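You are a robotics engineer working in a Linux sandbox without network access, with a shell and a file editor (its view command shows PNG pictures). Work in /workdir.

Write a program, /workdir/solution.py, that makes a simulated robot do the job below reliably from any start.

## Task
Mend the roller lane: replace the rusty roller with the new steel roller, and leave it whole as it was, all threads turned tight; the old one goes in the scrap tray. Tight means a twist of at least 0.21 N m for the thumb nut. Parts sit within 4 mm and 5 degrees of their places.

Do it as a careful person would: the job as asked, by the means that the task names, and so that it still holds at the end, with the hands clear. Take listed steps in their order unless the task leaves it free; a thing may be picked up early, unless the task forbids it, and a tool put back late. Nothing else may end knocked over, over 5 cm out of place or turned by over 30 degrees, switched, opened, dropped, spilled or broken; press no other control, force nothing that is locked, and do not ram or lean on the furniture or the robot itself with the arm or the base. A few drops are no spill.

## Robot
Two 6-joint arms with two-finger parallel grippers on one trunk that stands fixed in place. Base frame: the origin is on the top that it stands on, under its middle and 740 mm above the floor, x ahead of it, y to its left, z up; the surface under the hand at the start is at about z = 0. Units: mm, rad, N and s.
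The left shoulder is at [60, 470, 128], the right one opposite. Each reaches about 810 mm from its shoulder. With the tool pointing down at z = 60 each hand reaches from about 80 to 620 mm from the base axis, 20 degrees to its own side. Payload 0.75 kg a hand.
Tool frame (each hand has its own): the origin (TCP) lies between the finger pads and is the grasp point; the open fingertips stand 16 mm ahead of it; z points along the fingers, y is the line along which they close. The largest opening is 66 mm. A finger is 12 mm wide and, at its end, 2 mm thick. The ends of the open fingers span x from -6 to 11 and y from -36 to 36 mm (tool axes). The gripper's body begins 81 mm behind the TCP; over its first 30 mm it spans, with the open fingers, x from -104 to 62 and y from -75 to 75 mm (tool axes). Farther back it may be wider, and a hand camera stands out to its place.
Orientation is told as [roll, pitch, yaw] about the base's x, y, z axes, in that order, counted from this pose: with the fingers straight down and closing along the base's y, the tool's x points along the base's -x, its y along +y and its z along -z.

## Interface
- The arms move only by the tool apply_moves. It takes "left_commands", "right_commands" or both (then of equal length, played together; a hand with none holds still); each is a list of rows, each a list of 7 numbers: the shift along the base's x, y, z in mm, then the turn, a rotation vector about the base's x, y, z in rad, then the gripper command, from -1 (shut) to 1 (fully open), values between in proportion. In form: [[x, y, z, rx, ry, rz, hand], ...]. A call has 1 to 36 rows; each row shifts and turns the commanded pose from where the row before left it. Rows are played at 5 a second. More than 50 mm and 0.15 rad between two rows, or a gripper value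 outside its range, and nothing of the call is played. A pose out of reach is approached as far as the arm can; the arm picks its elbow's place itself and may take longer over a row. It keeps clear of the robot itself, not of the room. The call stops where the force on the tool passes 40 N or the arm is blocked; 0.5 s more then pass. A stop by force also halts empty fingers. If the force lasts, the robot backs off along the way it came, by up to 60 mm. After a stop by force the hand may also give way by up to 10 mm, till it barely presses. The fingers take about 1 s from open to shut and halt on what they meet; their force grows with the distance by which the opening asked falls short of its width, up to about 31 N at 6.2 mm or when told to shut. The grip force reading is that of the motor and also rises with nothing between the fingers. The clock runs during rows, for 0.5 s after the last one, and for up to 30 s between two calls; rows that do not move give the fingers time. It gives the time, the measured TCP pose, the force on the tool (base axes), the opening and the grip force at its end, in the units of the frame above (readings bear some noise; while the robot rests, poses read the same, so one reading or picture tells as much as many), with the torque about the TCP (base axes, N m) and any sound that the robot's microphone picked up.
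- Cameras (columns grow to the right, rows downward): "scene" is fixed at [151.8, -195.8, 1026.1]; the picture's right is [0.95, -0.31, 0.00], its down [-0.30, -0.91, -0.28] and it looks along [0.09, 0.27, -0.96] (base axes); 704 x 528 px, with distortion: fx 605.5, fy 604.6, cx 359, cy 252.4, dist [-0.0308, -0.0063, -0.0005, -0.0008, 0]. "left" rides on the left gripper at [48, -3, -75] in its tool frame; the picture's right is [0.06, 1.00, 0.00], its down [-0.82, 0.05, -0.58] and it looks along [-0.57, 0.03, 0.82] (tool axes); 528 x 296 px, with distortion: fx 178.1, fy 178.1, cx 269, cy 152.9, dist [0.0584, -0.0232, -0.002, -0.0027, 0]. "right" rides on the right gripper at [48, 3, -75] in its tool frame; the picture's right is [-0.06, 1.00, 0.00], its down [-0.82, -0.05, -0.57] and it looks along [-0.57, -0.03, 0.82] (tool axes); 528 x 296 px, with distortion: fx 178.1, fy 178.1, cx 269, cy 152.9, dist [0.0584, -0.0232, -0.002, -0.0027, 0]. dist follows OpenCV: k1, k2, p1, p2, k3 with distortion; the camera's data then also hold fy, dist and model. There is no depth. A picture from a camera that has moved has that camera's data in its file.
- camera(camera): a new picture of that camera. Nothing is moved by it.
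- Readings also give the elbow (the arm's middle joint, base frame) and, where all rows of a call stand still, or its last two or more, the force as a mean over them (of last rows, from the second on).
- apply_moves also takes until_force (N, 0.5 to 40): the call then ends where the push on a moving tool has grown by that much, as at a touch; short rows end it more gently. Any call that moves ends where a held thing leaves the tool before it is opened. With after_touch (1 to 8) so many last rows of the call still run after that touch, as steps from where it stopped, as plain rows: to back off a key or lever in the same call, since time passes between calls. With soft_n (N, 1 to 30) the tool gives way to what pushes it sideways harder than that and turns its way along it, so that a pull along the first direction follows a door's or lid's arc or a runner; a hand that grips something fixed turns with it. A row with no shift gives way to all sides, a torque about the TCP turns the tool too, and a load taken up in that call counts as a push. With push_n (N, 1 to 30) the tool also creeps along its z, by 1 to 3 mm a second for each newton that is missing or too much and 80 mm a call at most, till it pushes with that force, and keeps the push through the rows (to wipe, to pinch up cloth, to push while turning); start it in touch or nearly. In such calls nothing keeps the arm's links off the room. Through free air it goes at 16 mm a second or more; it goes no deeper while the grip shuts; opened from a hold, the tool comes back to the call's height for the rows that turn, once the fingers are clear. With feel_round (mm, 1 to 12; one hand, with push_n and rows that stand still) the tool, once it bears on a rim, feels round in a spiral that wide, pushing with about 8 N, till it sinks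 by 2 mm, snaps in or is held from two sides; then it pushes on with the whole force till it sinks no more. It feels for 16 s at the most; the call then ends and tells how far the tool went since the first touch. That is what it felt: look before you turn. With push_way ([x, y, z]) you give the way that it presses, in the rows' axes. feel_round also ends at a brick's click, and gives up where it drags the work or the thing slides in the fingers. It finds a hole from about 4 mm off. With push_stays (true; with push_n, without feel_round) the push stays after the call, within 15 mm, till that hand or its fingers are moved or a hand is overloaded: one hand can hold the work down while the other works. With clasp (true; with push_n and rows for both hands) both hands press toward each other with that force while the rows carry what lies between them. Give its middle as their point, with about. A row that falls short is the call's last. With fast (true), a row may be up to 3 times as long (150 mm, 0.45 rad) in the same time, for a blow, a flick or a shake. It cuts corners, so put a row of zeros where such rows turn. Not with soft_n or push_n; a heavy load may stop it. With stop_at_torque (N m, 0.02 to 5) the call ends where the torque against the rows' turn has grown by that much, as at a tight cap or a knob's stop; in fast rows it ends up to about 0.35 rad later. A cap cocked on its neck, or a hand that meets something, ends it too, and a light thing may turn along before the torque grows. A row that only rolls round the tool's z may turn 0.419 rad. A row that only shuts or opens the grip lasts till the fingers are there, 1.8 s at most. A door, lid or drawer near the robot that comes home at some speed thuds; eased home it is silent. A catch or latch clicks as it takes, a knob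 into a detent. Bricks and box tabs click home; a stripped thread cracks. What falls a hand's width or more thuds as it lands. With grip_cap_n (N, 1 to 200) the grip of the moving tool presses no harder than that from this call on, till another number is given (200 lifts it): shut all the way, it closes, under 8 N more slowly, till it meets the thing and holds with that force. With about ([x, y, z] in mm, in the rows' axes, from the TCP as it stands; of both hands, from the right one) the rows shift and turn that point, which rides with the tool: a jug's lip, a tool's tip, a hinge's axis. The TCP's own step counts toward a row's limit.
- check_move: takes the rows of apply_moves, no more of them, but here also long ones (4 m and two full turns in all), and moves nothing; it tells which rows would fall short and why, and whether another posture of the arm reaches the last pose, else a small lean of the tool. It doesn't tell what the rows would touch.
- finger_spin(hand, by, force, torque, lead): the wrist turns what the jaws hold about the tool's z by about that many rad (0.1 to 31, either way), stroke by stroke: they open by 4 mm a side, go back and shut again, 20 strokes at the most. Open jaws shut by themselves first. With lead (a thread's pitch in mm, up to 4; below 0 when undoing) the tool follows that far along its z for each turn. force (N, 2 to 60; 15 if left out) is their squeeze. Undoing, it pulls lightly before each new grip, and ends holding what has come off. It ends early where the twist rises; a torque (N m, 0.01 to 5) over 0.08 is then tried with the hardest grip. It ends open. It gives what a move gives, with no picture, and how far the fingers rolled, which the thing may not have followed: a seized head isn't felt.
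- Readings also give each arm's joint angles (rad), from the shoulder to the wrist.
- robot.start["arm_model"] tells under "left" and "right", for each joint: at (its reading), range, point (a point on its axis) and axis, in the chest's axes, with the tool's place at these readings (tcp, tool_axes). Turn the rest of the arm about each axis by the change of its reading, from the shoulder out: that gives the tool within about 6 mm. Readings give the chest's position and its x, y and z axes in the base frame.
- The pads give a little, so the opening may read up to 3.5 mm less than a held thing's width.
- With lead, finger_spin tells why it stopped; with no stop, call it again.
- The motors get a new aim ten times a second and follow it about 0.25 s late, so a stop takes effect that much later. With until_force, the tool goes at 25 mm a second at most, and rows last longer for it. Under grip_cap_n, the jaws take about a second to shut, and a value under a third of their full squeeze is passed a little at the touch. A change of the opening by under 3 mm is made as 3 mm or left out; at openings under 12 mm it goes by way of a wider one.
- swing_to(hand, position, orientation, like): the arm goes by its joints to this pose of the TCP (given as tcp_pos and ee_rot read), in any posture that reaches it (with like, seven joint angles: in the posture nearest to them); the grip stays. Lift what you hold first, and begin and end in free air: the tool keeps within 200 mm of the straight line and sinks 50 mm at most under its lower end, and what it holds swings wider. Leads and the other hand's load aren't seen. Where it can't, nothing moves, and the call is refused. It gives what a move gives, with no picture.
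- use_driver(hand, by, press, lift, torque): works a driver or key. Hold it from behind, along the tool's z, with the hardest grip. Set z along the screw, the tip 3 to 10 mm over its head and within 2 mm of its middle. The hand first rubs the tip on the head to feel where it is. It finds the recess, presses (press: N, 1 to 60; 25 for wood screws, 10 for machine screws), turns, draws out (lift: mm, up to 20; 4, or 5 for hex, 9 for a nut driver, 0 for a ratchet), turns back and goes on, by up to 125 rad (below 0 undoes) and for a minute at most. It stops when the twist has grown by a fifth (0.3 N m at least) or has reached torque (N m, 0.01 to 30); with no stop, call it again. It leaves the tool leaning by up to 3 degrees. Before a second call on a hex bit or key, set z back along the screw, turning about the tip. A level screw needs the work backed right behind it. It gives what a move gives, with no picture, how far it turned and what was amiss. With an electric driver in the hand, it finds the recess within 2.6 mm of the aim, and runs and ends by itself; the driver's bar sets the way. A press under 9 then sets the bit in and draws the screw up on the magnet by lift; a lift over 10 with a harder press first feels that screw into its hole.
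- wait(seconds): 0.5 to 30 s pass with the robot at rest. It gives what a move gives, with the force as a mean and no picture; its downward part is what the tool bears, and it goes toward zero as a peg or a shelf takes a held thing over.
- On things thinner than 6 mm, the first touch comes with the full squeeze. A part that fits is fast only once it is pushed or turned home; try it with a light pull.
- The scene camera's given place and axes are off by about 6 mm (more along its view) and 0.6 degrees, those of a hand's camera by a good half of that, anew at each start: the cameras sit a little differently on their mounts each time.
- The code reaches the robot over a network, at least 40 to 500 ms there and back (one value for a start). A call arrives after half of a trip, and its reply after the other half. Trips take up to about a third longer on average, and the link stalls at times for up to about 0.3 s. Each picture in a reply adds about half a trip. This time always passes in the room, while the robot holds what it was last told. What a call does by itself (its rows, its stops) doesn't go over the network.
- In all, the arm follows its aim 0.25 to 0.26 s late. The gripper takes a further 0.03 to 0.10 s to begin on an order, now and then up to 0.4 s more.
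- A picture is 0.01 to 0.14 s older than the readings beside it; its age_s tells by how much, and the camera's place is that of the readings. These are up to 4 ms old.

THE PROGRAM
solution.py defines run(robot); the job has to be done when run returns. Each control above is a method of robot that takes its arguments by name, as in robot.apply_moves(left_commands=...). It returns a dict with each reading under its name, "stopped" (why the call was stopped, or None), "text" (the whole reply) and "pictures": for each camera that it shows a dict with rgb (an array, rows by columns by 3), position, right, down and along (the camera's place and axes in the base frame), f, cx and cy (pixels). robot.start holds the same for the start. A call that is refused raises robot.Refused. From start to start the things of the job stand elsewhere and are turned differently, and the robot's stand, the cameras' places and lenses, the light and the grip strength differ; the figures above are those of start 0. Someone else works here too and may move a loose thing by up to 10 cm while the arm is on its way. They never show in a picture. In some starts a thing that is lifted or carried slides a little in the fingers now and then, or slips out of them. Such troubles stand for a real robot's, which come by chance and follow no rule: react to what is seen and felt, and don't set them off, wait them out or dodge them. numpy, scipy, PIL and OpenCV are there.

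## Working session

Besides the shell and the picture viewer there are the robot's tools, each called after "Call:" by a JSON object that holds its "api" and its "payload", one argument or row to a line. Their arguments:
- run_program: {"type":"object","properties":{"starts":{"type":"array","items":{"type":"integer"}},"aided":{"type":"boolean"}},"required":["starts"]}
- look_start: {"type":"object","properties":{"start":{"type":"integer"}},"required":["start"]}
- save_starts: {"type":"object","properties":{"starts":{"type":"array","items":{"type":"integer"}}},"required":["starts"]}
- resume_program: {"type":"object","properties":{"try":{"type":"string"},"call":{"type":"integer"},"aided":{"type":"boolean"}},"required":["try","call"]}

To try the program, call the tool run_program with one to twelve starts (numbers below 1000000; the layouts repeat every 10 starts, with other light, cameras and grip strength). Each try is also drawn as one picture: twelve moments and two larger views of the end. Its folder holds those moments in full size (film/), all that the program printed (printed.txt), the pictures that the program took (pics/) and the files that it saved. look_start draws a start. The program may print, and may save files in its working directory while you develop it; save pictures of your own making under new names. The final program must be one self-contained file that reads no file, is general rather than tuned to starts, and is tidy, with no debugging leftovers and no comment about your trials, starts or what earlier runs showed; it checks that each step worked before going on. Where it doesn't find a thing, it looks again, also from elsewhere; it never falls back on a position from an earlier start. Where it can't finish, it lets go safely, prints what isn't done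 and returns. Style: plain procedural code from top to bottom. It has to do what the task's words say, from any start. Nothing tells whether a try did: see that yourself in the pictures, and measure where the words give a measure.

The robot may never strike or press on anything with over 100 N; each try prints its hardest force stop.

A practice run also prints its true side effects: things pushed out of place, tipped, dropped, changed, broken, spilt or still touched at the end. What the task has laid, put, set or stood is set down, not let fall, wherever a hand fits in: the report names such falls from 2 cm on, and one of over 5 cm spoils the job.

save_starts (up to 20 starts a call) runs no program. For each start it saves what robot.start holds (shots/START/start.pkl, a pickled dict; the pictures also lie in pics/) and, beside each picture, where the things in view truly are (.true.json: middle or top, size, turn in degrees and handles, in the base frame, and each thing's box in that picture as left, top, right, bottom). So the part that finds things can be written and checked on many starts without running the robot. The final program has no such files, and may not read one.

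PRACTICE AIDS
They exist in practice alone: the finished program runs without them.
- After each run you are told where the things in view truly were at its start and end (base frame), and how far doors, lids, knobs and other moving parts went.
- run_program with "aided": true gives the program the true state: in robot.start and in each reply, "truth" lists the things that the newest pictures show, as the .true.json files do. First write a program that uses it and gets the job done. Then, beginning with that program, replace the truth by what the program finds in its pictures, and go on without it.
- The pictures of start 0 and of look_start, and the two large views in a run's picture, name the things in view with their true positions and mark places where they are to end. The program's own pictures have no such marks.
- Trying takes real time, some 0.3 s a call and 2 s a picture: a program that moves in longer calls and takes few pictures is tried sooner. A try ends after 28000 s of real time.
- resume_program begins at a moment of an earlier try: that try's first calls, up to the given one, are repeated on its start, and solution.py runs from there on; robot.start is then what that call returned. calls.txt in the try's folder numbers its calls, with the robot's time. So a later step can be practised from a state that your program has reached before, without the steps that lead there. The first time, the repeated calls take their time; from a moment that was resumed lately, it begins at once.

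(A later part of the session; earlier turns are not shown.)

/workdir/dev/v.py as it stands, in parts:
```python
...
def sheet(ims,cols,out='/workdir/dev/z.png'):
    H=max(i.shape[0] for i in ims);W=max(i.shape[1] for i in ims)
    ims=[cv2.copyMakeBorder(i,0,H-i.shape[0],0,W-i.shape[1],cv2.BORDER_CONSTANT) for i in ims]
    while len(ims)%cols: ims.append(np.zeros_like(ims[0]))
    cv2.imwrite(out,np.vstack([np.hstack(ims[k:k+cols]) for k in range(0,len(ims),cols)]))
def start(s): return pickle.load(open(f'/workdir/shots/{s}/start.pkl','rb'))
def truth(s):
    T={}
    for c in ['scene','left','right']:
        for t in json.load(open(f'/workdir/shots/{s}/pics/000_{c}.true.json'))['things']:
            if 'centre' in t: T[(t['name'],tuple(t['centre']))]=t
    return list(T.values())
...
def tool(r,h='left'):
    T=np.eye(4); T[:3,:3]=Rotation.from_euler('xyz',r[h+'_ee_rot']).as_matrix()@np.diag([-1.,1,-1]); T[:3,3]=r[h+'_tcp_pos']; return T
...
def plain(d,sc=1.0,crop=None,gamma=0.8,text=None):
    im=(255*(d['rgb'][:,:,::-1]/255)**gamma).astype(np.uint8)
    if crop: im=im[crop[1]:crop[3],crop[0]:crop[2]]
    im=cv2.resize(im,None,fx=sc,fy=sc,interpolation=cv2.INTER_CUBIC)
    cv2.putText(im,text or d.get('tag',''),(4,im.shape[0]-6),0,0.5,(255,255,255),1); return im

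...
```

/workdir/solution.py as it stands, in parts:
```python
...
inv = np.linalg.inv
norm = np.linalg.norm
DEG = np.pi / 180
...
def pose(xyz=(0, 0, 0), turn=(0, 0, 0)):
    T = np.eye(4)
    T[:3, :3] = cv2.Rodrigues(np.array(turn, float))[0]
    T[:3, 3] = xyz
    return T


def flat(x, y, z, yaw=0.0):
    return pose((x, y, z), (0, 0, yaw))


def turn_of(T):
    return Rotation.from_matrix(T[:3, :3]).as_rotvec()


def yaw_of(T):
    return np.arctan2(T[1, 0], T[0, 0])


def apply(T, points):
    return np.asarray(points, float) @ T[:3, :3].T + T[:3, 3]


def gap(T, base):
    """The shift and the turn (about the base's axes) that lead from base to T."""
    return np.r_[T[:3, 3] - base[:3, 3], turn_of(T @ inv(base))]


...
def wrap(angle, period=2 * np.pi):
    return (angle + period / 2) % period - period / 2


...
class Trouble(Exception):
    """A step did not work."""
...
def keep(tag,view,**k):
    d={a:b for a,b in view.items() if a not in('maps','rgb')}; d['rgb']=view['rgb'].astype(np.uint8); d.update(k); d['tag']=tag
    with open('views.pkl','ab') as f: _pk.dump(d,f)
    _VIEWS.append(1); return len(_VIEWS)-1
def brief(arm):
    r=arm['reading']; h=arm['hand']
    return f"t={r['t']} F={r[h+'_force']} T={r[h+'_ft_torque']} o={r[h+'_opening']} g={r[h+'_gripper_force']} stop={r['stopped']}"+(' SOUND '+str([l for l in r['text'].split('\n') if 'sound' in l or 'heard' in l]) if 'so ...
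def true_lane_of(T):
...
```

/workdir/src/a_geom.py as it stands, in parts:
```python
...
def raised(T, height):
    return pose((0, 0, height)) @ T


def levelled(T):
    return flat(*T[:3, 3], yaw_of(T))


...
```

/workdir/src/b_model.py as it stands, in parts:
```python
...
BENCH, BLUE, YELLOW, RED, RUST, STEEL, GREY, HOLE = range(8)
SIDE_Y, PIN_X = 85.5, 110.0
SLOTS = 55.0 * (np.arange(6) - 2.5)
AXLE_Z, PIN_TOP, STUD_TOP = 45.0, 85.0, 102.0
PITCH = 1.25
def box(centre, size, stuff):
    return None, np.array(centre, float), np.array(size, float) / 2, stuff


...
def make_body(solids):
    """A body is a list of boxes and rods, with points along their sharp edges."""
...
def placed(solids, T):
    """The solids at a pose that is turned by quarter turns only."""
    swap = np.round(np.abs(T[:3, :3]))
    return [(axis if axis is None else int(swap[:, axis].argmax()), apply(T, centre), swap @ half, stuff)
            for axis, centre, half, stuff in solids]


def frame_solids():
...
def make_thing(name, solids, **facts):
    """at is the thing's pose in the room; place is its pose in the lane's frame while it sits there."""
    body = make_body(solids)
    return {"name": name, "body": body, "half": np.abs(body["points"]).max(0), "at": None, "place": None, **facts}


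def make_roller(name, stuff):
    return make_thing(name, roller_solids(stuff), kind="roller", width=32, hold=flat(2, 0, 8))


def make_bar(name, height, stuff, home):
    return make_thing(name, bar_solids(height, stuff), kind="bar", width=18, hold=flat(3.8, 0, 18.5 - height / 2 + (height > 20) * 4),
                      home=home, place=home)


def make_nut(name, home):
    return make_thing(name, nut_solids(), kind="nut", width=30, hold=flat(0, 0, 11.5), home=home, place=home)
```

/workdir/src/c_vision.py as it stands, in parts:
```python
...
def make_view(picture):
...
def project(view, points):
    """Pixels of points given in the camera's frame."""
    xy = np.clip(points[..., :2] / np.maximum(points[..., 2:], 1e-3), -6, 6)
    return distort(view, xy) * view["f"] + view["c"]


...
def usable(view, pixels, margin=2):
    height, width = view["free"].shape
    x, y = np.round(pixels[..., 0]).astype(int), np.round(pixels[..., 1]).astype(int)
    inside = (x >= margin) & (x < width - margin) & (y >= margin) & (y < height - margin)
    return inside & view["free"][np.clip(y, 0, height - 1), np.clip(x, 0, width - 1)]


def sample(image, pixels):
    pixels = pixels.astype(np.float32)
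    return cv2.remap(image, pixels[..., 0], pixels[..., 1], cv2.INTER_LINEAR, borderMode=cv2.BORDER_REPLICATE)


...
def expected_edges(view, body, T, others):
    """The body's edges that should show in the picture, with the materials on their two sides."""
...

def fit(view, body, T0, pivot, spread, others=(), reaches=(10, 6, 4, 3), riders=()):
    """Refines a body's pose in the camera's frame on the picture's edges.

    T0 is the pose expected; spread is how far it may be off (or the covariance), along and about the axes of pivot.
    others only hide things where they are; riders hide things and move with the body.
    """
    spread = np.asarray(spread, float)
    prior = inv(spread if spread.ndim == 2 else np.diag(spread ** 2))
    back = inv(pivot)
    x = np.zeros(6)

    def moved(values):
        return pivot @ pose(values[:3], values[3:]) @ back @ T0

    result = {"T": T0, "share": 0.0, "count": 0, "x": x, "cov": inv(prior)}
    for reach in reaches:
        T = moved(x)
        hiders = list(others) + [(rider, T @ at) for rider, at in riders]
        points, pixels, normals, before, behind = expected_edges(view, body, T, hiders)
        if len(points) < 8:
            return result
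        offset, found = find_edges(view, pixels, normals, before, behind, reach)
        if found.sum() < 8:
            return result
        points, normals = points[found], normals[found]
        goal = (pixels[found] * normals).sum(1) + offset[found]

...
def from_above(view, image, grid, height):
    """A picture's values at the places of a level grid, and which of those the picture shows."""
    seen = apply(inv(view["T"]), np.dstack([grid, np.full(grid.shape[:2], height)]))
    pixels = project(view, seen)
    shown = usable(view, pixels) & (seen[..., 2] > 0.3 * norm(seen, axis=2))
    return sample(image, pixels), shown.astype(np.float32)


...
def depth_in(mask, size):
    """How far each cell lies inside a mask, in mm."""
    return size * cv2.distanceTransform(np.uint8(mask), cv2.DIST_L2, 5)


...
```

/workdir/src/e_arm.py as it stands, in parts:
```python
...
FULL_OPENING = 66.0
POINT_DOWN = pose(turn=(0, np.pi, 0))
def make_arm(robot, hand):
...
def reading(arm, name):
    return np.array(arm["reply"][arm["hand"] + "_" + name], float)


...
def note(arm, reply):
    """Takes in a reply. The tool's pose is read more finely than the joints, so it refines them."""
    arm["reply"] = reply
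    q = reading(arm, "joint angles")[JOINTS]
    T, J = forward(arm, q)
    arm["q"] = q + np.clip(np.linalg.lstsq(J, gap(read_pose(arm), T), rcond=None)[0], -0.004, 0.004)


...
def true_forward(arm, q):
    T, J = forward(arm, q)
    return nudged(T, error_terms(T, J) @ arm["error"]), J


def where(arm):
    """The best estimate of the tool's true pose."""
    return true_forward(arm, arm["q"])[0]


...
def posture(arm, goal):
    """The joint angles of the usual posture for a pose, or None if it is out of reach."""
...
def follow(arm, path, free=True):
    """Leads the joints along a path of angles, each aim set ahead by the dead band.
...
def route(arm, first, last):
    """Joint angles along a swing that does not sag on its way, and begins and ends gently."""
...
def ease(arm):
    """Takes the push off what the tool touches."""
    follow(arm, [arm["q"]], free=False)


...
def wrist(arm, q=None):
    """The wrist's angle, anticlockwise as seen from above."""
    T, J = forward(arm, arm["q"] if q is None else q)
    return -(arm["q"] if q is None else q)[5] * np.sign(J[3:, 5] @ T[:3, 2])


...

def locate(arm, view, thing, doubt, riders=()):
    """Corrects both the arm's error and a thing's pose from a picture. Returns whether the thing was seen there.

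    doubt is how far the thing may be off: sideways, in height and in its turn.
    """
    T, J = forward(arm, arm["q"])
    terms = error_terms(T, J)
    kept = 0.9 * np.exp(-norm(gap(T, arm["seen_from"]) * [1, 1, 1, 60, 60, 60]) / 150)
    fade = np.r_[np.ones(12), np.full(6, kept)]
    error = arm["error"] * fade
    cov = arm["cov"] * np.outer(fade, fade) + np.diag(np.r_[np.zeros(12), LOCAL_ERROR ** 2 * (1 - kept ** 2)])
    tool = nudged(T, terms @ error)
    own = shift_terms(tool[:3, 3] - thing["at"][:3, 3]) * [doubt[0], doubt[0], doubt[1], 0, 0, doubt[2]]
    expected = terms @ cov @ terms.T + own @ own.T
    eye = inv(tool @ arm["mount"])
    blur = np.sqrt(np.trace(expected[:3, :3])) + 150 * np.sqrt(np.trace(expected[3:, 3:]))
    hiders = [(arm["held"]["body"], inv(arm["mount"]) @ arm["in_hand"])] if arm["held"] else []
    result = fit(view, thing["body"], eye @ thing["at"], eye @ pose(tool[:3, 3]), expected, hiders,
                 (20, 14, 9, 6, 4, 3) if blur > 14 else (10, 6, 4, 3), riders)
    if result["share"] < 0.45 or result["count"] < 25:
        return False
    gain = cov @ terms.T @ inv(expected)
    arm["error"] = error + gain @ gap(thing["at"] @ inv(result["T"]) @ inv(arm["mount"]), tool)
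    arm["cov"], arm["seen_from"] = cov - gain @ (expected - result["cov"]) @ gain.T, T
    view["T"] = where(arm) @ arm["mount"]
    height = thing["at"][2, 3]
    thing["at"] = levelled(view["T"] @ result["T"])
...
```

```bash
cd /workdir && rm -f dev/keep.pkl dev/ov*.png && cat > dev/z.py <<'E'
exec(open('dev/v.py').read())
ims=[]
for s in range(10):
    v=make_view(start(s)['pictures']['scene'])
    ims.append(plain(v,0.62,text=str(s)))
    print(s,[(t['name'][:8],t['centre'],t['yaw']) for t in truth(s) if t['name'] not in('keeper bar','guide rail','thumb nut','rusty roller') and not(t['name']=='steel roller' and t['centre'][2]>40)])
sheet(ims,4)
E
python3 dev/z.py
```

```text
0 [('roller l', [199.0, 149.0, 51.0], -91.0), ('steel ro', [355.0, -76.0, 30.0], -90.0), ('scrap tr', [351.0, -203.0, 18.0], -105.0)]
1 [('roller l', [297.0, 263.0, 51.0], -111.0), ('steel ro', [355.0, -76.0, 30.0], -90.0), ('scrap tr', [412.0, -179.0, 18.0], -83.0)]
2 [('roller l', [335.0, 227.0, 51.0], -95.0), ('steel ro', [355.0, -76.0, 30.0], -90.0), ('roller l', [608.0, 169.0, 133.0], -87.0)]
3 [('roller l', [275.0, 218.0, 51.0], -77.0), ('steel ro', [255.0, -76.0, 30.0], -90.0), ('scrap tr', [223.0, -178.0, 18.0], -95.0)]
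4 [('roller l', [232.0, 165.0, 51.0], -66.0), ('steel ro', [255.0, -76.0, 30.0], -90.0), ('roller l', [541.0, 102.0, 133.0], -90.0)]
5 [('roller l', [295.0, 213.0, 51.0], -74.0), ('steel ro', [255.0, -76.0, 30.0], -90.0), ('roller l', [576.0, 112.0, 133.0], -87.0)]
6 [('roller l', [280.0, 237.0, 51.0], -100.0), ('steel ro', [355.0, -76.0, 30.0], -90.0), ('scrap tr', [423.0, -192.0, 18.0], -94.0)]
7 [('roller l', [234.0, 192.0, 51.0], -89.0), ('steel ro', [355.0, -76.0, 30.0], -90.0), ('roller l', [665.0, 225.0, 133.0], -87.0)]
8 [('roller l', [287.0, 287.0, 51.0], -94.0), ('steel ro', [255.0, -76.0, 30.0], -90.0), ('scrap tr', [277.0, -169.0, 18.0], -86.0)]
9 [('roller l', [397.0, 387.0, 51.0], -121.0), ('steel ro', [355.0, -76.0, 30.0], -90.0), ('scrap tr', [277.0, -182.0, 18.0], 103.0)]
```

View /workdir/dev/z.png

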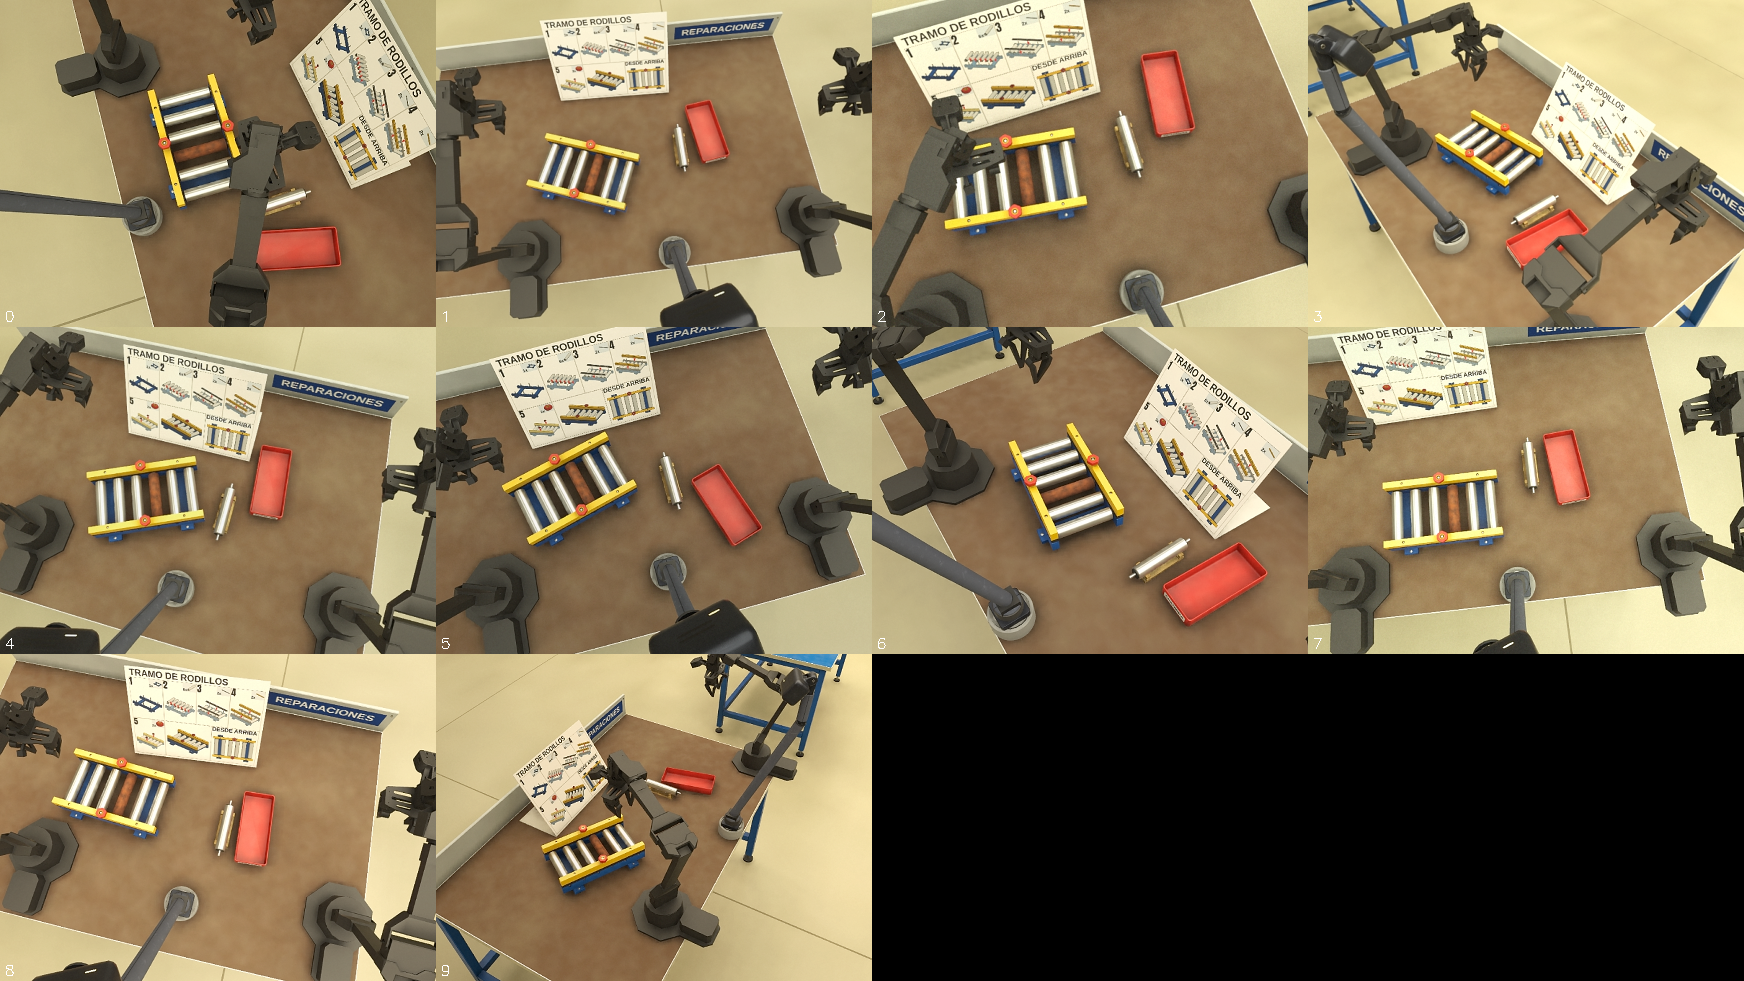

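```bash
cd /workdir && cat > src/f_bench.py <<'E'


# ---------------------------------------------------------------- the room
# The room is a dict with the arms, the things and two maps: where bare bench has been seen,
# and where the air has been seen to be open at the height at which parts are carried.

CELL = 5.0
GRID = np.dstack(np.meshgrid(np.arange(-200, 900, CELL), np.arange(-900, 1000, CELL)))
CRUISE, CARRIED = 150.0, 125.0
MATCH = {"lane": 0.15, "tray": 0.3, "roller": 0.25, "bar": 0.25, "nut": 0.25}


def make_room(robot):
    stacks = [[make_nut(side + " thumb nut", flat(0, y, 96)), make_bar(side + " guide rail", 26, YELLOW, flat(0, y, 75)),
               make_bar(side + " keeper bar", 12, GREY, flat(0, y, 56))] for side, y in (("far", SIDE_Y), ("near", -SIDE_Y))]
    rollers = [dict(make_roller("steel roller", STEEL), place=flat(x, 0, AXLE_Z, np.pi / 2)) for x in SLOTS]
    room = {"robot": robot, "arms": [make_arm(robot, hand) for hand in ("left", "right")],
            "lane": make_thing("lane", frame_solids(), kind="lane"),
            "tray": make_thing("scrap tray", [box((0, 0, 0), (230, 100, 35), RED)], kind="tray"),
            "cradle": make_thing("cradle", [box((0, 0, 0), (140, 60, 26), BENCH)], kind="cradle"),
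            "spare": make_roller("new roller", STEEL), "stacks": stacks, "rollers": rollers,
            "bare": np.zeros(GRID.shape[:2], bool), "open": np.zeros(GRID.shape[:2], bool)}
    rebuild(room)
    return room


def parts_of(room):
    return room["stacks"][0] + room["stacks"][1] + room["rollers"] + [room["spare"]]


def rebuild(room):
    """Renews the lane's body from the parts that sit in it."""
    seated = [part for part in parts_of(room) if part["place"] is not None]
    room["lane"]["body"] = make_body(frame_solids() + [s for part in seated for s in placed(part["body"]["solids"], part["place"])])


def position(room, thing):
    return thing["at"] if thing["place"] is None else room["lane"]["at"] @ thing["place"]


def lying_about(room, but=None):
    """The things that are known to stand on the bench."""
    held = [arm["held"] for arm in room["arms"]] + [but]
    return [thing for thing in [room["lane"], room["tray"], room["cradle"]] + parts_of(room)
            if thing["place"] is None and thing["at"] is not None and not any(thing is other for other in held)]


def covered(things, margin):
    mask = np.zeros(GRID.shape[:2], bool)
    for thing in things:
        local = (GRID - thing["at"][:2, 3]) @ thing["at"][:2, :2]
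        mask |= (np.abs(local) < thing["half"][:2] + margin).all(2)
    return mask


def map_bench(room, view):
    bench = cv2.medianBlur(np.uint8(view["maps"][BENCH] > 0.5), 7).astype(np.float32)
    close = norm(GRID - view["T"][:2, 3], axis=2) < 1.5 * view["T"][2, 3]
    for name, height in (("bare", 0.0), ("open", CARRIED)):
        value, shown = from_above(view, bench, GRID, height)
        room[name] |= cv2.morphologyEx(np.uint8((value * shown > 0.5) & close), cv2.MORPH_OPEN, np.ones((5, 5), np.uint8)) > 0


def tall_things(room):
    """Where something may stand higher than parts are carried."""
    unknown = ~(room["open"] | covered(lying_about(room), 25))
    tall = cv2.morphologyEx(np.uint8(unknown), cv2.MORPH_OPEN, np.ones((15, 15), np.uint8)) > 0
    for centre in [np.zeros(2)] + [arm["shoulder"] for arm in room["arms"]]:
        tall |= norm(GRID - centre, axis=2) < 90
    return tall


def on_map(values, points):
    column, row = np.moveaxis(np.round((np.asarray(points)[..., :2] - GRID[0, 0]) / CELL).astype(int), -1, 0)
    return values[np.clip(row, 0, values.shape[0] - 1), np.clip(column, 0, values.shape[1] - 1)]


# ---------------------------------------------------------------- getting about

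def intrusion(arm, depth, path):
    """How deep the fingers and what they hold get into a map's obstacles along a path."""
    points = np.array([[0, 0, 0], [30, 30, 0], [30, -30, 0], [-30, 30, 0], [-30, -30, 0]])
    if arm["held"]:
        points = np.vstack([points, apply(arm["in_hand"], np.outer(np.linspace(-1.1, 1.1, 9), [arm["held"]["half"][0], 0, 0]))])
    return max(on_map(depth, apply(true_forward(arm, q)[0], points)).max() for q in path)


def tucked(arm, T, q):
    """The joint angles that draw a pose in toward the shoulder, with the wrist as at q."""
    out = T[:2, 3] - arm["shoulder"]
    inner = posture(arm, flat(*(arm["shoulder"] + 290 * out / norm(out)), max(T[2, 3], 190)) @ POINT_DOWN)
    return np.r_[inner[:5], q[5]]


def backed(T, height):
    """A tool's pose drawn back along its own axis to a height."""
    return T @ pose((0, 0, (height - T[2, 3]) / T[2, 2]))


def rise(arm):
    if where(arm)[2, 3] < CRUISE - 8:
        line(arm, backed(where(arm), CRUISE), 12)


def travel(room, arm, goal):
    """Rises to the cruising height and swings to a pose, round tall things if need be."""
    rise(arm)
    first, last = arm["q"], posture(arm, goal)
    if last is None:
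        raise Trouble(f"a place is out of the {arm['hand']} arm's reach")
    depth = depth_in(tall_things(room), CELL)
    path = route(arm, first, last)
    if intrusion(arm, depth, path) > intrusion(arm, depth, [first, last]) + 10:
        stops = [first, tucked(arm, where(arm), first), tucked(arm, goal, last), last]
        detour = [q for a, b in zip(stops, stops[1:]) for q in route(arm, a, b)]
        path = min(path, detour, key=lambda way: intrusion(arm, depth, way))
    follow(arm, path)


def facing(arm, bearing, radius, height):
    """The pose at this bearing and distance from the shoulder from which the camera looks outward."""
    return flat(*arm["shoulder"], height, bearing * np.sign(arm["shoulder"][1])) @ pose((radius, 0, 0)) @ POINT_DOWN


def rest(room, arm):
    travel(room, arm, facing(arm, 55 * DEG, 260, max(240, min(where(arm)[2, 3], 300))))


def vantages(room, arm, point):
    """Poses from which the hand camera sees a point well."""
    out = point[:2] - arm["shoulder"]
    depth = depth_in(tall_things(room), CELL)
    poses = []
    for turn in np.array([0, 50, -50, 100, -100]) * DEG:
        yaw = np.arctan2(out[1], out[0]) + turn
        stand = out - 150 * np.array([np.cos(yaw), np.sin(yaw)])
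        stand *= np.clip(norm(stand), 220, 500) / norm(stand)
        T = flat(*(arm["shoulder"] + stand), 200, np.arctan2(*(out - stand)[::-1])) @ POINT_DOWN
        if posture(arm, T) is not None:
            poses.append(T)
    return sorted(poses, key=lambda T: on_map(depth, T[:3, 3]) > 0)


# ---------------------------------------------------------------- finding things

def turns_of(thing):
    return [0.0] if thing["kind"] == "nut" else np.arange(-90, 90, 4) * DEG


def taken(room, thing):
    """Places where a match would be some other, known thing."""
    places = []
    for other in lying_about(room, thing):
        if other["kind"] == "lane":
            places += [(apply(other["at"], (x, y, 0))[:2], 45) for x in SLOTS for y in (-80, -40, 0, 40, 80)]
        elif other["kind"] in ("tray", thing["kind"]):
            places += [(apply(other["at"], (x, 0, 0))[:2], other["half"][1] + 10) for x in np.linspace(-1, 1, 25) * other["half"][0]]
    return places


def spot_in(room, view, thing, near, radius):
    at, score = search(view, thing, near, radius, turns_of(thing), taken(room, thing))
    return at if score > MATCH[thing["kind"]] else None


def sight(room, arm, view, thing):
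    """Searches a hand's picture for a thing near where it was, and learns its pose. Returns whether it is there."""
    guess = spot_in(room, view, thing, thing["at"], 140)
    if guess is None:
        return False
    moved = np.abs(gap(guess, thing["at"]))
    if norm(moved[:2]) > 45 or moved[5] > 12 * DEG:
        trial, doubt = dict(thing, at=guess), (15, 0, 0.1)
    else:
        trial, doubt = dict(thing), (max(1.0, 0.3 * norm(moved[:2])), 0, 0.005 + 0.3 * moved[5])
    if not locate(arm, view, trial, doubt, guess):
        return False
    thing["at"] = trial["at"]
    return True


def inspect(room, arm, thing, wanted=1):
    """Looks at a thing from one place after another, till it has been seen so often. Returns whether it was seen."""
    count = 0
    set_grip(arm, 0 if arm["held"] else FULL_OPENING)
    for vantage in vantages(room, arm, thing["at"][:3, 3])[:3]:
        travel(room, arm, vantage)
        view = take_view(arm)
        if sight(room, arm, view, thing):
            map_bench(room, view)
            count += 1
        if count == wanted:
            break
    return count > 0


def scene_view(room):
    """A picture of the scene camera. Once the lane is known, it tells the camera's true pose."""
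    view = make_view(room["robot"].camera(camera="scene")["pictures"]["scene"])
    view["T"] = room.get("scene pose", view["T"])
    return view


def overviews(room):
    """Pictures of the whole bench: from the scene camera with the arms out of its way, then from the hands."""
    for arm in room["arms"]:
        rest(room, arm)
    yield scene_view(room)
    for arm in room["arms"]:
        for bearing in (-70, -35, 0, 45):
            travel(room, arm, facing(arm, bearing * DEG, 300, 230))
            yield take_view(arm)
        rest(room, arm)


def nearest_arm(room, T):
    return min(room["arms"], key=lambda arm: norm(T[:2, 3] - arm["shoulder"]))


def hunt(room, thing, height, yaw=0.0, wanted=1):
    """Looks for a thing all over the bench, and makes sure of it from close by."""
    for view in overviews(room):
        thing["at"] = spot_in(room, view, thing, flat(300, 100, height, yaw), 650)
        if thing["at"] is not None:
            arm = nearest_arm(room, thing["at"])
            rest(room, room["arms"][arm is room["arms"][0]])
            if inspect(room, arm, thing, wanted):
                return
    raise Trouble(f"the {thing['name']} cannot be found")


def rust_on_rollers(room, view):
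    """How rusty each of the lane's rollers looks."""
    points = np.array([[(x, y, AXLE_Z + 8) for y in np.linspace(-45, 45, 10)] for x in SLOTS])
    pixels = project(view, apply(inv(view["T"]) @ room["lane"]["at"], points))
    return (sample(view["maps"][RUST], pixels) * usable(view, pixels)).mean(1)


def find_lane(room):
    """Finds the lane and its rusty roller, which does not show on the model's steel ones."""
    lane = room["lane"]
    for view in overviews(room):
        lane["at"] = spot_in(room, view, lane, flat(300, 100, 0, -np.pi / 2), 650)
        if lane["at"] is None:
            continue
        T = inv(view["T"]) @ lane["at"]
        result = fit(view, lane["body"], T, T, [15, 15, 9, 0.01, 0.01, 0.07], reaches=(8, 5, 4, 3))
        lane["at"] = levelled(view["T"] @ result["T"])
        lane["at"][2, 3] = 0
        view["T"] = lane["at"] @ inv(result["T"])
        rust = rust_on_rollers(room, view)
        if result["share"] > 0.4 and rust.max() > np.sort(rust)[-2] + 0.15:
            room.setdefault("scene pose", view["T"]) if view["free"].all() else None
            map_bench(room, view)
            return int(rust.argmax())
    raise Trouble("the lane with its rusty roller cannot be found")


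def survey(room):
    """Finds the lane, the tray and the spare, learns the arms' errors on them, and maps the free bench."""
    slot = find_lane(room)
    room["rusty"] = room["rollers"][slot] = dict(make_roller("rusty roller", RUST), place=room["rollers"][slot]["place"])
    room["spare"]["home"] = room["rusty"]["place"]
    rebuild(room)
    arm = room["worker"] = nearest_arm(room, room["lane"]["at"])
    if not inspect(room, arm, room["lane"], 3):
        hunt(room, room["lane"], 0.0, yaw_of(room["lane"]["at"]), 3)
    for bearing in (-20, 20, 60):
        travel(room, arm, facing(arm, bearing * DEG, 270, 230))
        view = take_view(arm)
        locate(arm, view, room["lane"], (0.5, 0, 0.002))
        map_bench(room, view)
    hunt(room, room["tray"], 17.5, wanted=3)
    hunt(room, room["spare"], 30.0)
    room["cradle"]["at"] = room["spare"]["at"]


def free_spot(room, part, arms):
    """A pose on bare bench for a part, that these arms reach, and near to where the part is."""
    arm, source = arms[0], position(room, part)
    tall = tall_things(room)
    space = depth_in(room["bare"] & ~covered(lying_about(room, part), 0), CELL)
    good = (depth_in(~tall, CELL) > 90) & (depth_in(~covered([room["lane"]], 0), CELL) > 70)
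    for other in arms:
        good &= np.abs(norm(GRID - other["shoulder"], axis=2) - 420) < (190 if len(arms) > 1 else 130)
    places = GRID[::2, ::2][good[::2, ::2]]
    start = posture(arm, backed(tool_pose(part, source, twist_for(arm, part, source)), CRUISE))
    choices = []
    for yaw in [0.0] if part["kind"] == "nut" else np.arange(0, 360, 10) * DEG:
        along = np.outer(np.linspace(-1, 1, 21) * part["half"][0], [np.cos(yaw), np.sin(yaw)])
        clearance = on_map(space, places[:, None] + along).min(1)
        out = places - arm["shoulder"]
        turn = wrap(yaw - np.arctan2(out[:, 1], out[:, 0])) - wrap(yaw_of(source) - np.arctan2(*(source[1::-1, 3] - arm["shoulder"][::-1])))
        cost = norm(places - source[:2, 3], axis=1) - 3 * np.minimum(clearance, 55) + 50 * np.abs(turn) * (part["kind"] == "bar")
        for other in arms:
            cost += 2 * np.maximum(norm(places - other["shoulder"], axis=1) - 470, 0)
        choices += [(cost[k], *places[k], yaw) for k in np.flatnonzero(clearance > part["half"][1] + 28)]
    depth, fallback = depth_in(tall, CELL), (np.inf, None)
    for _, x, y, yaw in sorted(choices)[:900:3]:
        at = flat(x, y, part["half"][2], yaw)
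        twists = [twist_for(other, part, at) for other in arms]
        if all(twist is not None for twist in twists):
            loaded = dict(arm, held=part, in_hand=inv(part["hold"] @ POINT_DOWN))
            end = posture(arm, backed(tool_pose(part, at, twists[0]), CRUISE))
            excess = intrusion(loaded, depth, route(arm, start, end)) - intrusion(loaded, depth, [start])
            if excess <= 10:
                return at
            fallback = min(fallback, (excess, at), key=lambda choice: choice[0])
    if fallback[1] is None:
        raise Trouble(f"there is no free place for the {part['name']}")
    return fallback[1]
E
cat > src/g_parts.py <<'E'


# ---------------------------------------------------------------- handling parts

def tool_pose(part, at, twist):
    """The tool's pose when it holds a part that is at this pose."""
    return at @ twist @ part["hold"] @ POINT_DOWN


def twist_for(arm, part, at):
    """How to turn the grip about a part's axes of symmetry so that the arm reaches it. None if it cannot."""
    out = at[:2, 3] - arm["shoulder"]
    outward = wrap(np.arctan2(out[1], out[0]) - yaw_of(at))
    yaws = {"nut": [outward], "bar": [0.0, np.pi], "roller": sorted([0.0, np.pi], key=lambda yaw: abs(wrap(yaw - outward)))}
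    for lean in np.array([0, 6, -6, 12, -12] if part["kind"] == "roller" else [0]) * DEG:
        for yaw in yaws[part["kind"]]:
            twist = flat(0, 0, 0, yaw) @ pose(turn=(lean, 0, 0))
            T = tool_pose(part, at, twist)
            postures = [posture(arm, T), posture(arm, backed(T, CRUISE + 10))]
            if all(q is not None and abs(q[5]) < 2.7 for q in postures):
                return twist
    return None


def check_hold(room, arm, view):
    """Measures how the part sits in the fingers."""
    part, eye = arm["held"], inv(arm["mount"])
    behind = [(thing["body"], inv(view["T"]) @ thing["at"]) for thing in lying_about(room)]
    spread = {"nut": [2, 0.7, 2, 0.02, 0.05, 1e-4], "roller": [3, 0.7, 2, 1e-4, 0.07, 0.012], "bar": [3, 0.7, 3, 0.017, 0.07, 0.012]}
    pivot = eye @ pose(arm["in_hand"][:3, 3])
    result = fit(view, part["body"], eye @ arm["in_hand"], pivot, spread[part["kind"]], behind)
    if result["share"] > 0.45:
        arm["in_hand"] = arm["mount"] @ result["T"]
    return result["share"] > 0.45


def look(room, arm, thing):
    """Corrects the arm and the hold from a picture of a thing. Returns whether the thing is where it should be."""
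    view = take_view(arm)
    if arm["held"]:
        check_hold(room, arm, view)
    if thing["place"] is not None or thing["kind"] == "lane":
        return locate(arm, view, room["lane"], (0.5, 0, 0.002))
    return locate(arm, view, thing, (3, 0, 0.02))


def find_again(room, arm, thing):
    """Finds a thing that is not where it was."""
    thing = room["lane"] if thing["place"] is not None else thing
    if not inspect(room, arm, thing):
        hunt(room, thing, thing["half"][2] * (thing["kind"] != "lane"), yaw_of(thing["at"]))


def approach(room, arm, part):
    """Brings the open fingers round a part, looking at it on the way. Returns the tool's pose for the grip."""
    for _ in range(4):
        twist = twist_for(arm, part, position(room, part))
        if twist is None:
            raise Trouble(f"the {part['name']} is out of the {arm['hand']} arm's reach")
        travel(room, arm, backed(tool_pose(part, position(room, part), twist), CRUISE))
        set_grip(arm, part["width"] + part["gap"])
        seen = look(room, arm, part)
        for height in (35, 0):
            if seen:
                goal = tool_pose(part, position(room, part), twist) @ pose((0, 0, -height))
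                line(arm, goal, 12)
                seen = look(room, arm, part)
                settle(arm, tool_pose(part, position(room, part), twist) @ pose((0, 0, -height)))
        if seen:
            return tool_pose(part, position(room, part), twist)
        find_again(room, arm, part)
    raise Trouble(f"the {part['name']} cannot be seen from close by")


def grip(room, arm, part):
    """Shuts the fingers on a part and checks its width."""
    if not -5 < set_grip(arm, 0) - part["width"] < 2.5:
        set_grip(arm, part["width"] + part["gap"])
        raise Trouble(f"the fingers did not get the {part['name']}")


def lift(room, arm, part):
    """Draws a gripped part up and out of wherever it sits."""
    in_hand = inv(where(arm)) @ position(room, part)
    if part["kind"] != "bar":
        in_hand[:3, :3] = inv(part["hold"] @ POINT_DOWN)[:3, :3]
    in_hand[1, 3] = 0
    part["at"], part["place"] = position(room, part), None
    arm["held"], arm["in_hand"] = part, in_hand
    rebuild(room)
    line(arm, where(arm) @ pose((0, 0, -12)), 4)
    line(arm, backed(where(arm), CRUISE), 7)
    check_hold(room, arm, take_view(arm))


def pick_up(room, arm, part):
    approach(room, arm, part)
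    grip(room, arm, part)
    lift(room, arm, part)


def let_go(room, arm):
    """Opens the fingers round the part, which stays where it is."""
    part = arm["held"]
    ease(arm)
    part["at"], arm["held"] = levelled(where(arm) @ arm["in_hand"]), None
    set_grip(arm, part["width"] + part["gap"])


def held_at(arm, at, twist):
    """The tool's pose that brings the part in its fingers to a pose."""
    return at @ twist @ inv(arm["in_hand"])


def set_down(room, arm, at):
    """Sets the part down, by touch, on a level surface."""
    part = arm["held"]
    twist = twist_for(arm, part, at)
    travel(room, arm, backed(held_at(arm, at, twist), CRUISE))
    check_hold(room, arm, take_view(arm))
    goal = held_at(arm, at, twist)
    line(arm, raised(goal, 30), 12)
    if lower(arm, raised(goal, -12), 3.0) > 12 + 9:
        room["bare"] &= ~covered([dict(part, at=at)], 10)
        raise Trouble(f"something is in the way of the {part['name']}")
    let_go(room, arm)
    part["at"][2, 3] = at[2, 3]
    line(arm, where(arm) @ pose((0, 0, -35)), 7)
    if not look(room, arm, part):
        find_again(room, arm, part)


def seat(room, arm, depth):
    """Lowers the part into its home in the lane till it is this far above it. Feels round if it meets a rim."""
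    part, lane = arm["held"], room["lane"]
    entry = AXLE_Z - 16 + 50 if part["kind"] == "roller" else STUD_TOP
    entry -= part["home"][2, 3] - part["half"][2]
    for shift in [(0, 0), (0, 0), (1.5, 0), (-1.5, 0), (0, 1.5), (0, -1.5), (3, 0), (-3, 0)]:
        twist = twist_for(arm, part, lane["at"] @ part["home"])
        goal = held_at(arm, lane["at"] @ part["home"], twist)
        if norm(gap(goal, where(arm))[:2]) > 12:
            travel(room, arm, backed(goal, max(CRUISE, goal[2, 3] + entry + 20)))
            if not look(room, arm, lane):
                find_again(room, arm, lane)
                continue
        for height in (entry + 8, entry + 4):
            line(arm, raised(held_at(arm, lane["at"] @ part["home"], twist), height), 8)
            look(room, arm, lane)
        goal = held_at(arm, lane["at"] @ pose(shift + (0,)) @ part["home"], twist)
        settle(arm, raised(goal, entry + 4), 0.5)
        left = lower(arm, raised(goal, -3)) - 3
        if left < depth + 2.5:
            return
        line(arm, raised(goal, entry + 8), 5, free=False)
    raise Trouble(f"the {part['name']} does not go into its place")


def offset_seen(room, arm, part):
    """How far a part in the lane is from its place, in the lane's axes, or None if it does not show there."""
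    view, lane = take_view(arm), room["lane"]
    place, part["place"] = part["place"], None
    rebuild(room)
    rest_of_lane, part["place"] = lane["body"], place
    rebuild(room)
    if not locate(arm, view, lane, (0.5, 0, 0.002)):
        return None
    T = inv(view["T"]) @ lane["at"]
    result = fit(view, part["body"], T @ place, T @ pose(place[:3, 3]), [2, 2, 4, 0.01, 0.01, 0.01], [(rest_of_lane, T)])
    return result["x"] if result["share"] > 0.45 else None


def put_in_lane(room, arm):
    part = arm["held"]
    seat(room, arm, 0.0)
    let_go(room, arm)
    part["place"] = part["home"]
    rebuild(room)
    line(arm, where(arm) @ pose((0, 0, -40)), 7)
    offset = offset_seen(room, arm, part)
    if offset is None or norm(offset[:3]) > 3.5:
        raise Trouble(f"the {part['name']} does not sit in its place")
E
cat > src/h_nut.py <<'E'


# ---------------------------------------------------------------- the thumb nuts

STROKE = 2.7
THREAD = 8.0


def regrip(room, arm, nut, angle):
    """Opens the fingers, turns the wrist to an angle, and centres the hand on the nut."""
    ease(arm)
    set_grip(arm, nut["width"] + nut["gap"])
    roll(arm, angle - wrist(arm))
    look(room, arm, nut)
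    at = position(room, nut)
    settle(arm, tool_pose(nut, at, flat(0, 0, 0, yaw_of(where(arm) @ POINT_DOWN) - yaw_of(at))))


def comes_off(arm):
    """Pulls lightly. A free nut rises with the hand."""
    start = where(arm)
    line(arm, raised(start, 3), 1.5, free=False)
    if where(arm)[2, 3] - start[2, 3] > 1.8:
        line(arm, raised(start, 5.5), 1.5, free=False)
    if where(arm)[2, 3] - start[2, 3] > 4:
        return True
    line(arm, start, free=False)
    return False


def unscrew(room, arm, nut):
    approach(room, arm, nut)
    for _ in range(14):
        regrip(room, arm, nut, -STROKE)
        grip(room, arm, nut)
        before = wrist(arm)
        if roll(arm, 2 * STROKE):
            raise Trouble(f"the {nut['name']} does not turn")
        height = nut["place"][2, 3] + PITCH * (wrist(arm) - before) / (2 * np.pi)
        nut["place"] = flat(*nut["place"][:2, 3], min(height, nut["home"][2, 3] + THREAD))
        rebuild(room)
        if height > nut["home"][2, 3] + THREAD and comes_off(arm):
            return lift(room, arm, nut)
    raise Trouble(f"the {nut['name']} does not come off")
E
python3 - <<'E'
import re
p='/workdir/src/b_model.py'; s=open(p).read()
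s=s.replace('kind="roller", width=32, hold','kind="roller", width=32, gap=12, hold').replace('kind="bar", width=18, hold','kind="bar", width=18, gap=16, hold').replace('kind="nut", width=30, hold','kind="nut", width=30, gap=12, hold')
open(p,'w').write(s)
p='/workdir/src/e_arm.py'; s=open(p).read()
s=s.replace("def locate(arm, view, thing, doubt, riders=()):","def locate(arm, view, thing, doubt, guess=None):")
s=s.replace('''    result = fit(view, thing["body"], eye @ thing["at"], eye @ pose(tool[:3, 3]), expected, hiders,
                 (20, 14, 9, 6, 4, 3) if blur > 14 else (10, 6, 4, 3), riders)''','''    result = fit(view, thing["body"], eye @ (thing["at"] if guess is None else guess), eye @ pose(tool[:3, 3]), expected, hiders,
                 (14, 9, 6, 4, 3) if blur > 14 else (10, 6, 4, 3))''')
s=s.replace('''    doubt is how far the thing may be off: sideways, in height and in its turn.''','''    doubt is how far the thing may be off: sideways, in height and in its turn. guess is where it seems to be.''')
s=s.replace('''[doubt[0], doubt[0], doubt[1], 0, 0, doubt[2]]''','''[doubt[0], doubt[0], doubt[1], 0, 0, doubt[2] * (thing["kind"] != "nut")]''')
open(p,'w').write(s)
p='/workdir/src/c_vision.py'; s=open(p).read()
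s=s.replace("reaches=(10, 6, 4, 3), riders=()):","reaches=(10, 6, 4, 3)):").replace("    others only hide things where they are; riders hide things and move with the body.","    others are bodies with their poses, which hide it or show behind it.")
s=s.replace('''        T = moved(x)
        hiders = list(others) + [(rider, T @ at) for rider, at in riders]
        points, pixels, normals, before, behind = expected_edges(view, body, T, hiders)''','''        points, pixels, normals, before, behind = expected_edges(view, body, moved(x), others)''')
open(p,'w').write(s)
E
cat > dev/devtail.py <<'E'


# ======== development logging
import pickle as _pk, os as _os, time as _time, functools as _ft, base64 as _b64, zlib as _zl
_LOG=open('log.txt','w'); _N={'views':0,'calls':0,'depth':0,'t':0,'truth':None}
np.set_printoptions(suppress=True,precision=2,linewidth=200)
def log(*a):
    _LOG.write('  '*_N['depth']+' '.join(str(np.round(x,2)) if isinstance(x,(float,np.floating)) else str(x) for x in a)+'\n'); _LOG.flush()
def vec(T): return np.r_[T[:3,3],turn_of(T)/DEG]
def xyzw(T): return None if T is None else np.round(np.r_[T[:3,3],yaw_of(T)/DEG],1)
def dg(a,b): return gap(a,b)*[1,1,1,1/DEG,1/DEG,1/DEG]
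def keep(tag,view,**k):
    d={a:b for a,b in view.items() if a not in('maps','rgb')}; d['rgb']=view['rgb'].astype(np.uint8); d.update(k); d['tag']=f"{_N['views']} {tag}"
    with open('views.pkl','ab') as f: _pk.dump(d,f)
    view['n']=_N['views']; _N['views']+=1; return view['n']
def brief(arm):
    r=arm['reply']; h=arm['hand']
    return f"F={r[h+'_force']} T={r[h+'_ft_torque']} o={r[h+'_opening']} g={r[h+'_gripper_force']}"+(f" STOP={r['stopped']}" if r['stopped'] else '')
class _Robot:
    def __init__(s,r): s._r=r; s.start=r.start; s.Refused=r.Refused
    def __getattr__(s,n):
        f=getattr(s._r,n)
        def g(**k):
            _N['calls']+=1; r=f(**k); _N['t']=r.get('t',_N['t'])
            if 'truth' in r: _N['truth']=r['truth']
            for l in r['text'].split('\n'):
                if 'sound' in l or 'heard' in l: log('SOUND',l)
            if r.get('stopped'): log('STOPPED',r['stopped'])
            return r
        return g
def _strip(room):
    arms=[{k:v for k,v in a.items() if k not in('robot','reply')} for a in room['arms']]
    out={k:v for k,v in room.items() if k not in('robot','arms','worker')}
    out['arms']=arms; out['worker']=[a is room.get('worker') for a in room['arms']]
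    return out
def checkpoint(room,tag):
    class P(_pk.Pickler):
        def persistent_id(s,o):
            if isinstance(o,dict) and 'solids' in o: return ('body',_pk.dumps(o['solids']))
    with open(f"state_{_N['calls']}.pkl",'wb') as f: P(f).dump(_strip(room))
    log('CHECKPOINT',_N['calls'],tag,'t',_N['t'],'cpu',round(_time.process_time()))
def restore(robot,state,calls):
    import io
    class U(_pk.Unpickler):
        def persistent_load(s,p): return make_body(_pk.loads(p[1]))
    room=U(io.BytesIO(_zl.decompress(_b64.b85decode(state)))).load(); _N['calls']=calls
    room['robot']=robot; r=robot.wait(seconds=0.5)
    for a in room['arms']: a['robot']=robot; note(a,r)
    room['worker']=room['arms'][room['worker'].index(True)]
    return room
def _name(a):
    if isinstance(a,dict): return a.get('name') or a.get('hand')
    if isinstance(a,np.ndarray) and a.shape==(4,4): return str(xyzw(a))
    if isinstance(a,(int,float)): return str(round(a,2))
def _trace(name):
    f=globals()[name]
    def g(*a,**k):
        log(name,*[n for n in map(_name,a) if n],f"[c{_N['calls']}]"); _N['depth']+=1
        try: r=f(*a,**k)
        except Trouble as e: _N['depth']-=1; log('TROUBLE',name,e); raise
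        _N['depth']-=1
        if r is not None and name not in('approach',): log(' ->',xyzw(r) if isinstance(r,np.ndarray) and r.shape==(4,4) else r)
        return r
    globals()[name]=g
_FITS=[]
_fit=fit
def fit(view,body,T0,pivot,spread,others=(),reaches=(10,6,4,3)):
    r=_fit(view,body,T0,pivot,spread,others,reaches); _FITS[:]=[r]
    with open('fits.pkl','ab') as f: _pk.dump((view.get('n'),body['solids'],T0,pivot,spread,[(b['solids'],T) for b,T in others],reaches,r),f)
    return r
_tv=take_view
def take_view(arm):
    v=_tv(arm); keep(arm['hand'],v,tool=where(arm),mount=arm['mount'],truth=_N['truth']); return v
_sv=scene_view
def scene_view(room):
    v=_sv(room); keep('scene',v); return v
_loc=locate
def locate(arm,view,thing,doubt,guess=None):
    b=where(arm); a=thing['at']; ok=_loc(arm,view,thing,doubt,guess); r=_FITS[0]
    log(f"v{view.get('n')} locate {thing['name']} {'ok' if ok else 'FAILED'} {r['share']:.2f}/{r['count']} at {xyzw(b@POINT_DOWN)} corr",np.round(dg(where(arm),b),1),'thing',np.round(dg(thing['at'],a)[[0,1,2,5]],1))
    return ok
_ch=check_hold
def check_hold(room,arm,view):
    ok=_ch(room,arm,view); r=_FITS[0]
    log(f"v{view.get('n')} hold {'ok' if ok else 'FAILED'} {r['share']:.2f}/{r['count']}",np.round(dg(arm['in_hand'],inv(arm['held']['hold']@POINT_DOWN)),1)); return ok
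_se=search
def search(view,thing,near,radius,turns,taken=()):
    t=_time.process_time(); r=_se(view,thing,near,radius,turns,taken); log(f"v{view.get('n')} search {thing['name']}",xyzw(r[0]),r[1],'was',xyzw(near),f'{_time.process_time()-t:.1f}s'); return r
_low=lower
def lower(arm,goal,*a,**k):
    global line
    L=line; tr=[]
    def l2(arm,*b,**c):
        L(arm,*b,**c); d=gap(where(arm),goal); tr.append(f"{d[2]:.1f}({d[0]:.1f},{d[1]:.1f}):{reading(arm,'force')[2]:.0f}")
    line=l2
    try: r=_low(arm,goal,*a,**k)
    finally: line=L; log('lower',' '.join(tr))
    return r
_roll=roll
def roll(arm,angle,*a,**k):
    b=where(arm); w=wrist(arm); r=_roll(arm,angle,*a,**k)
    log('roll',angle,'got',wrist(arm)-w,'shift',np.round(gap(where(arm),b)[:3],1),'tilt',np.round((where(arm)[:2,2]-b[:2,2])/DEG,1),brief(arm),k or ''); return r
_sg=set_grip
def set_grip(arm,o,**k):
    g=arm['grip']; r=_sg(arm,o,**k)
    if g!=arm['grip'] and o<15: log('grip',o,brief(arm))
    return r
_set=settle
def settle(arm,goal,*a,**k):
    c=_N['calls']; _set(arm,goal,*a,**k); log('settle',_N['calls']-c,np.round(dg(goal,where(arm)),1))
for _n in ('survey find_lane hunt inspect find_again approach pick_up lift set_down seat put_in_lane offset_seen free_spot unscrew comes_off screw_on tighten run_down carry recover').split():
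    if _n in globals(): _trace(_n)
def true_things(robot,name):
    return [(t['centre'],t['yaw'],t['tilt']) for t in robot.camera(camera='scene').get('truth',[]) if t['name']==name and 'centre' in t]
E
cat > dev/embed.py <<'E'
import sys,base64,zlib,re
print("_STATE=%r"%base64.b85encode(zlib.compress(open(sys.argv[1],'rb').read(),9)).decode())
print("_CALLS=%s"%re.search(r'state_(\d+)',sys.argv[1]).group(1))
E
cat > dev/mk.sh <<'E'
#!/bin/bash
# mk.sh runfile [state.pkl]
cd /workdir; (cat src/[a-y]*.py dev/devtail.py; [ -n "$2" ] && python3 dev/embed.py $2; cat $1) > solution.py; python3 -m py_compile solution.py
E
cat > dev/x6.py <<'E'
def run(robot):
    robot=_Robot(robot); room=make_room(robot)
    try:
        survey(room); checkpoint(room,'survey')
    except Trouble as e: print(e)
E
dev/mk.sh dev/x6.py
```

```text
(no output)
```

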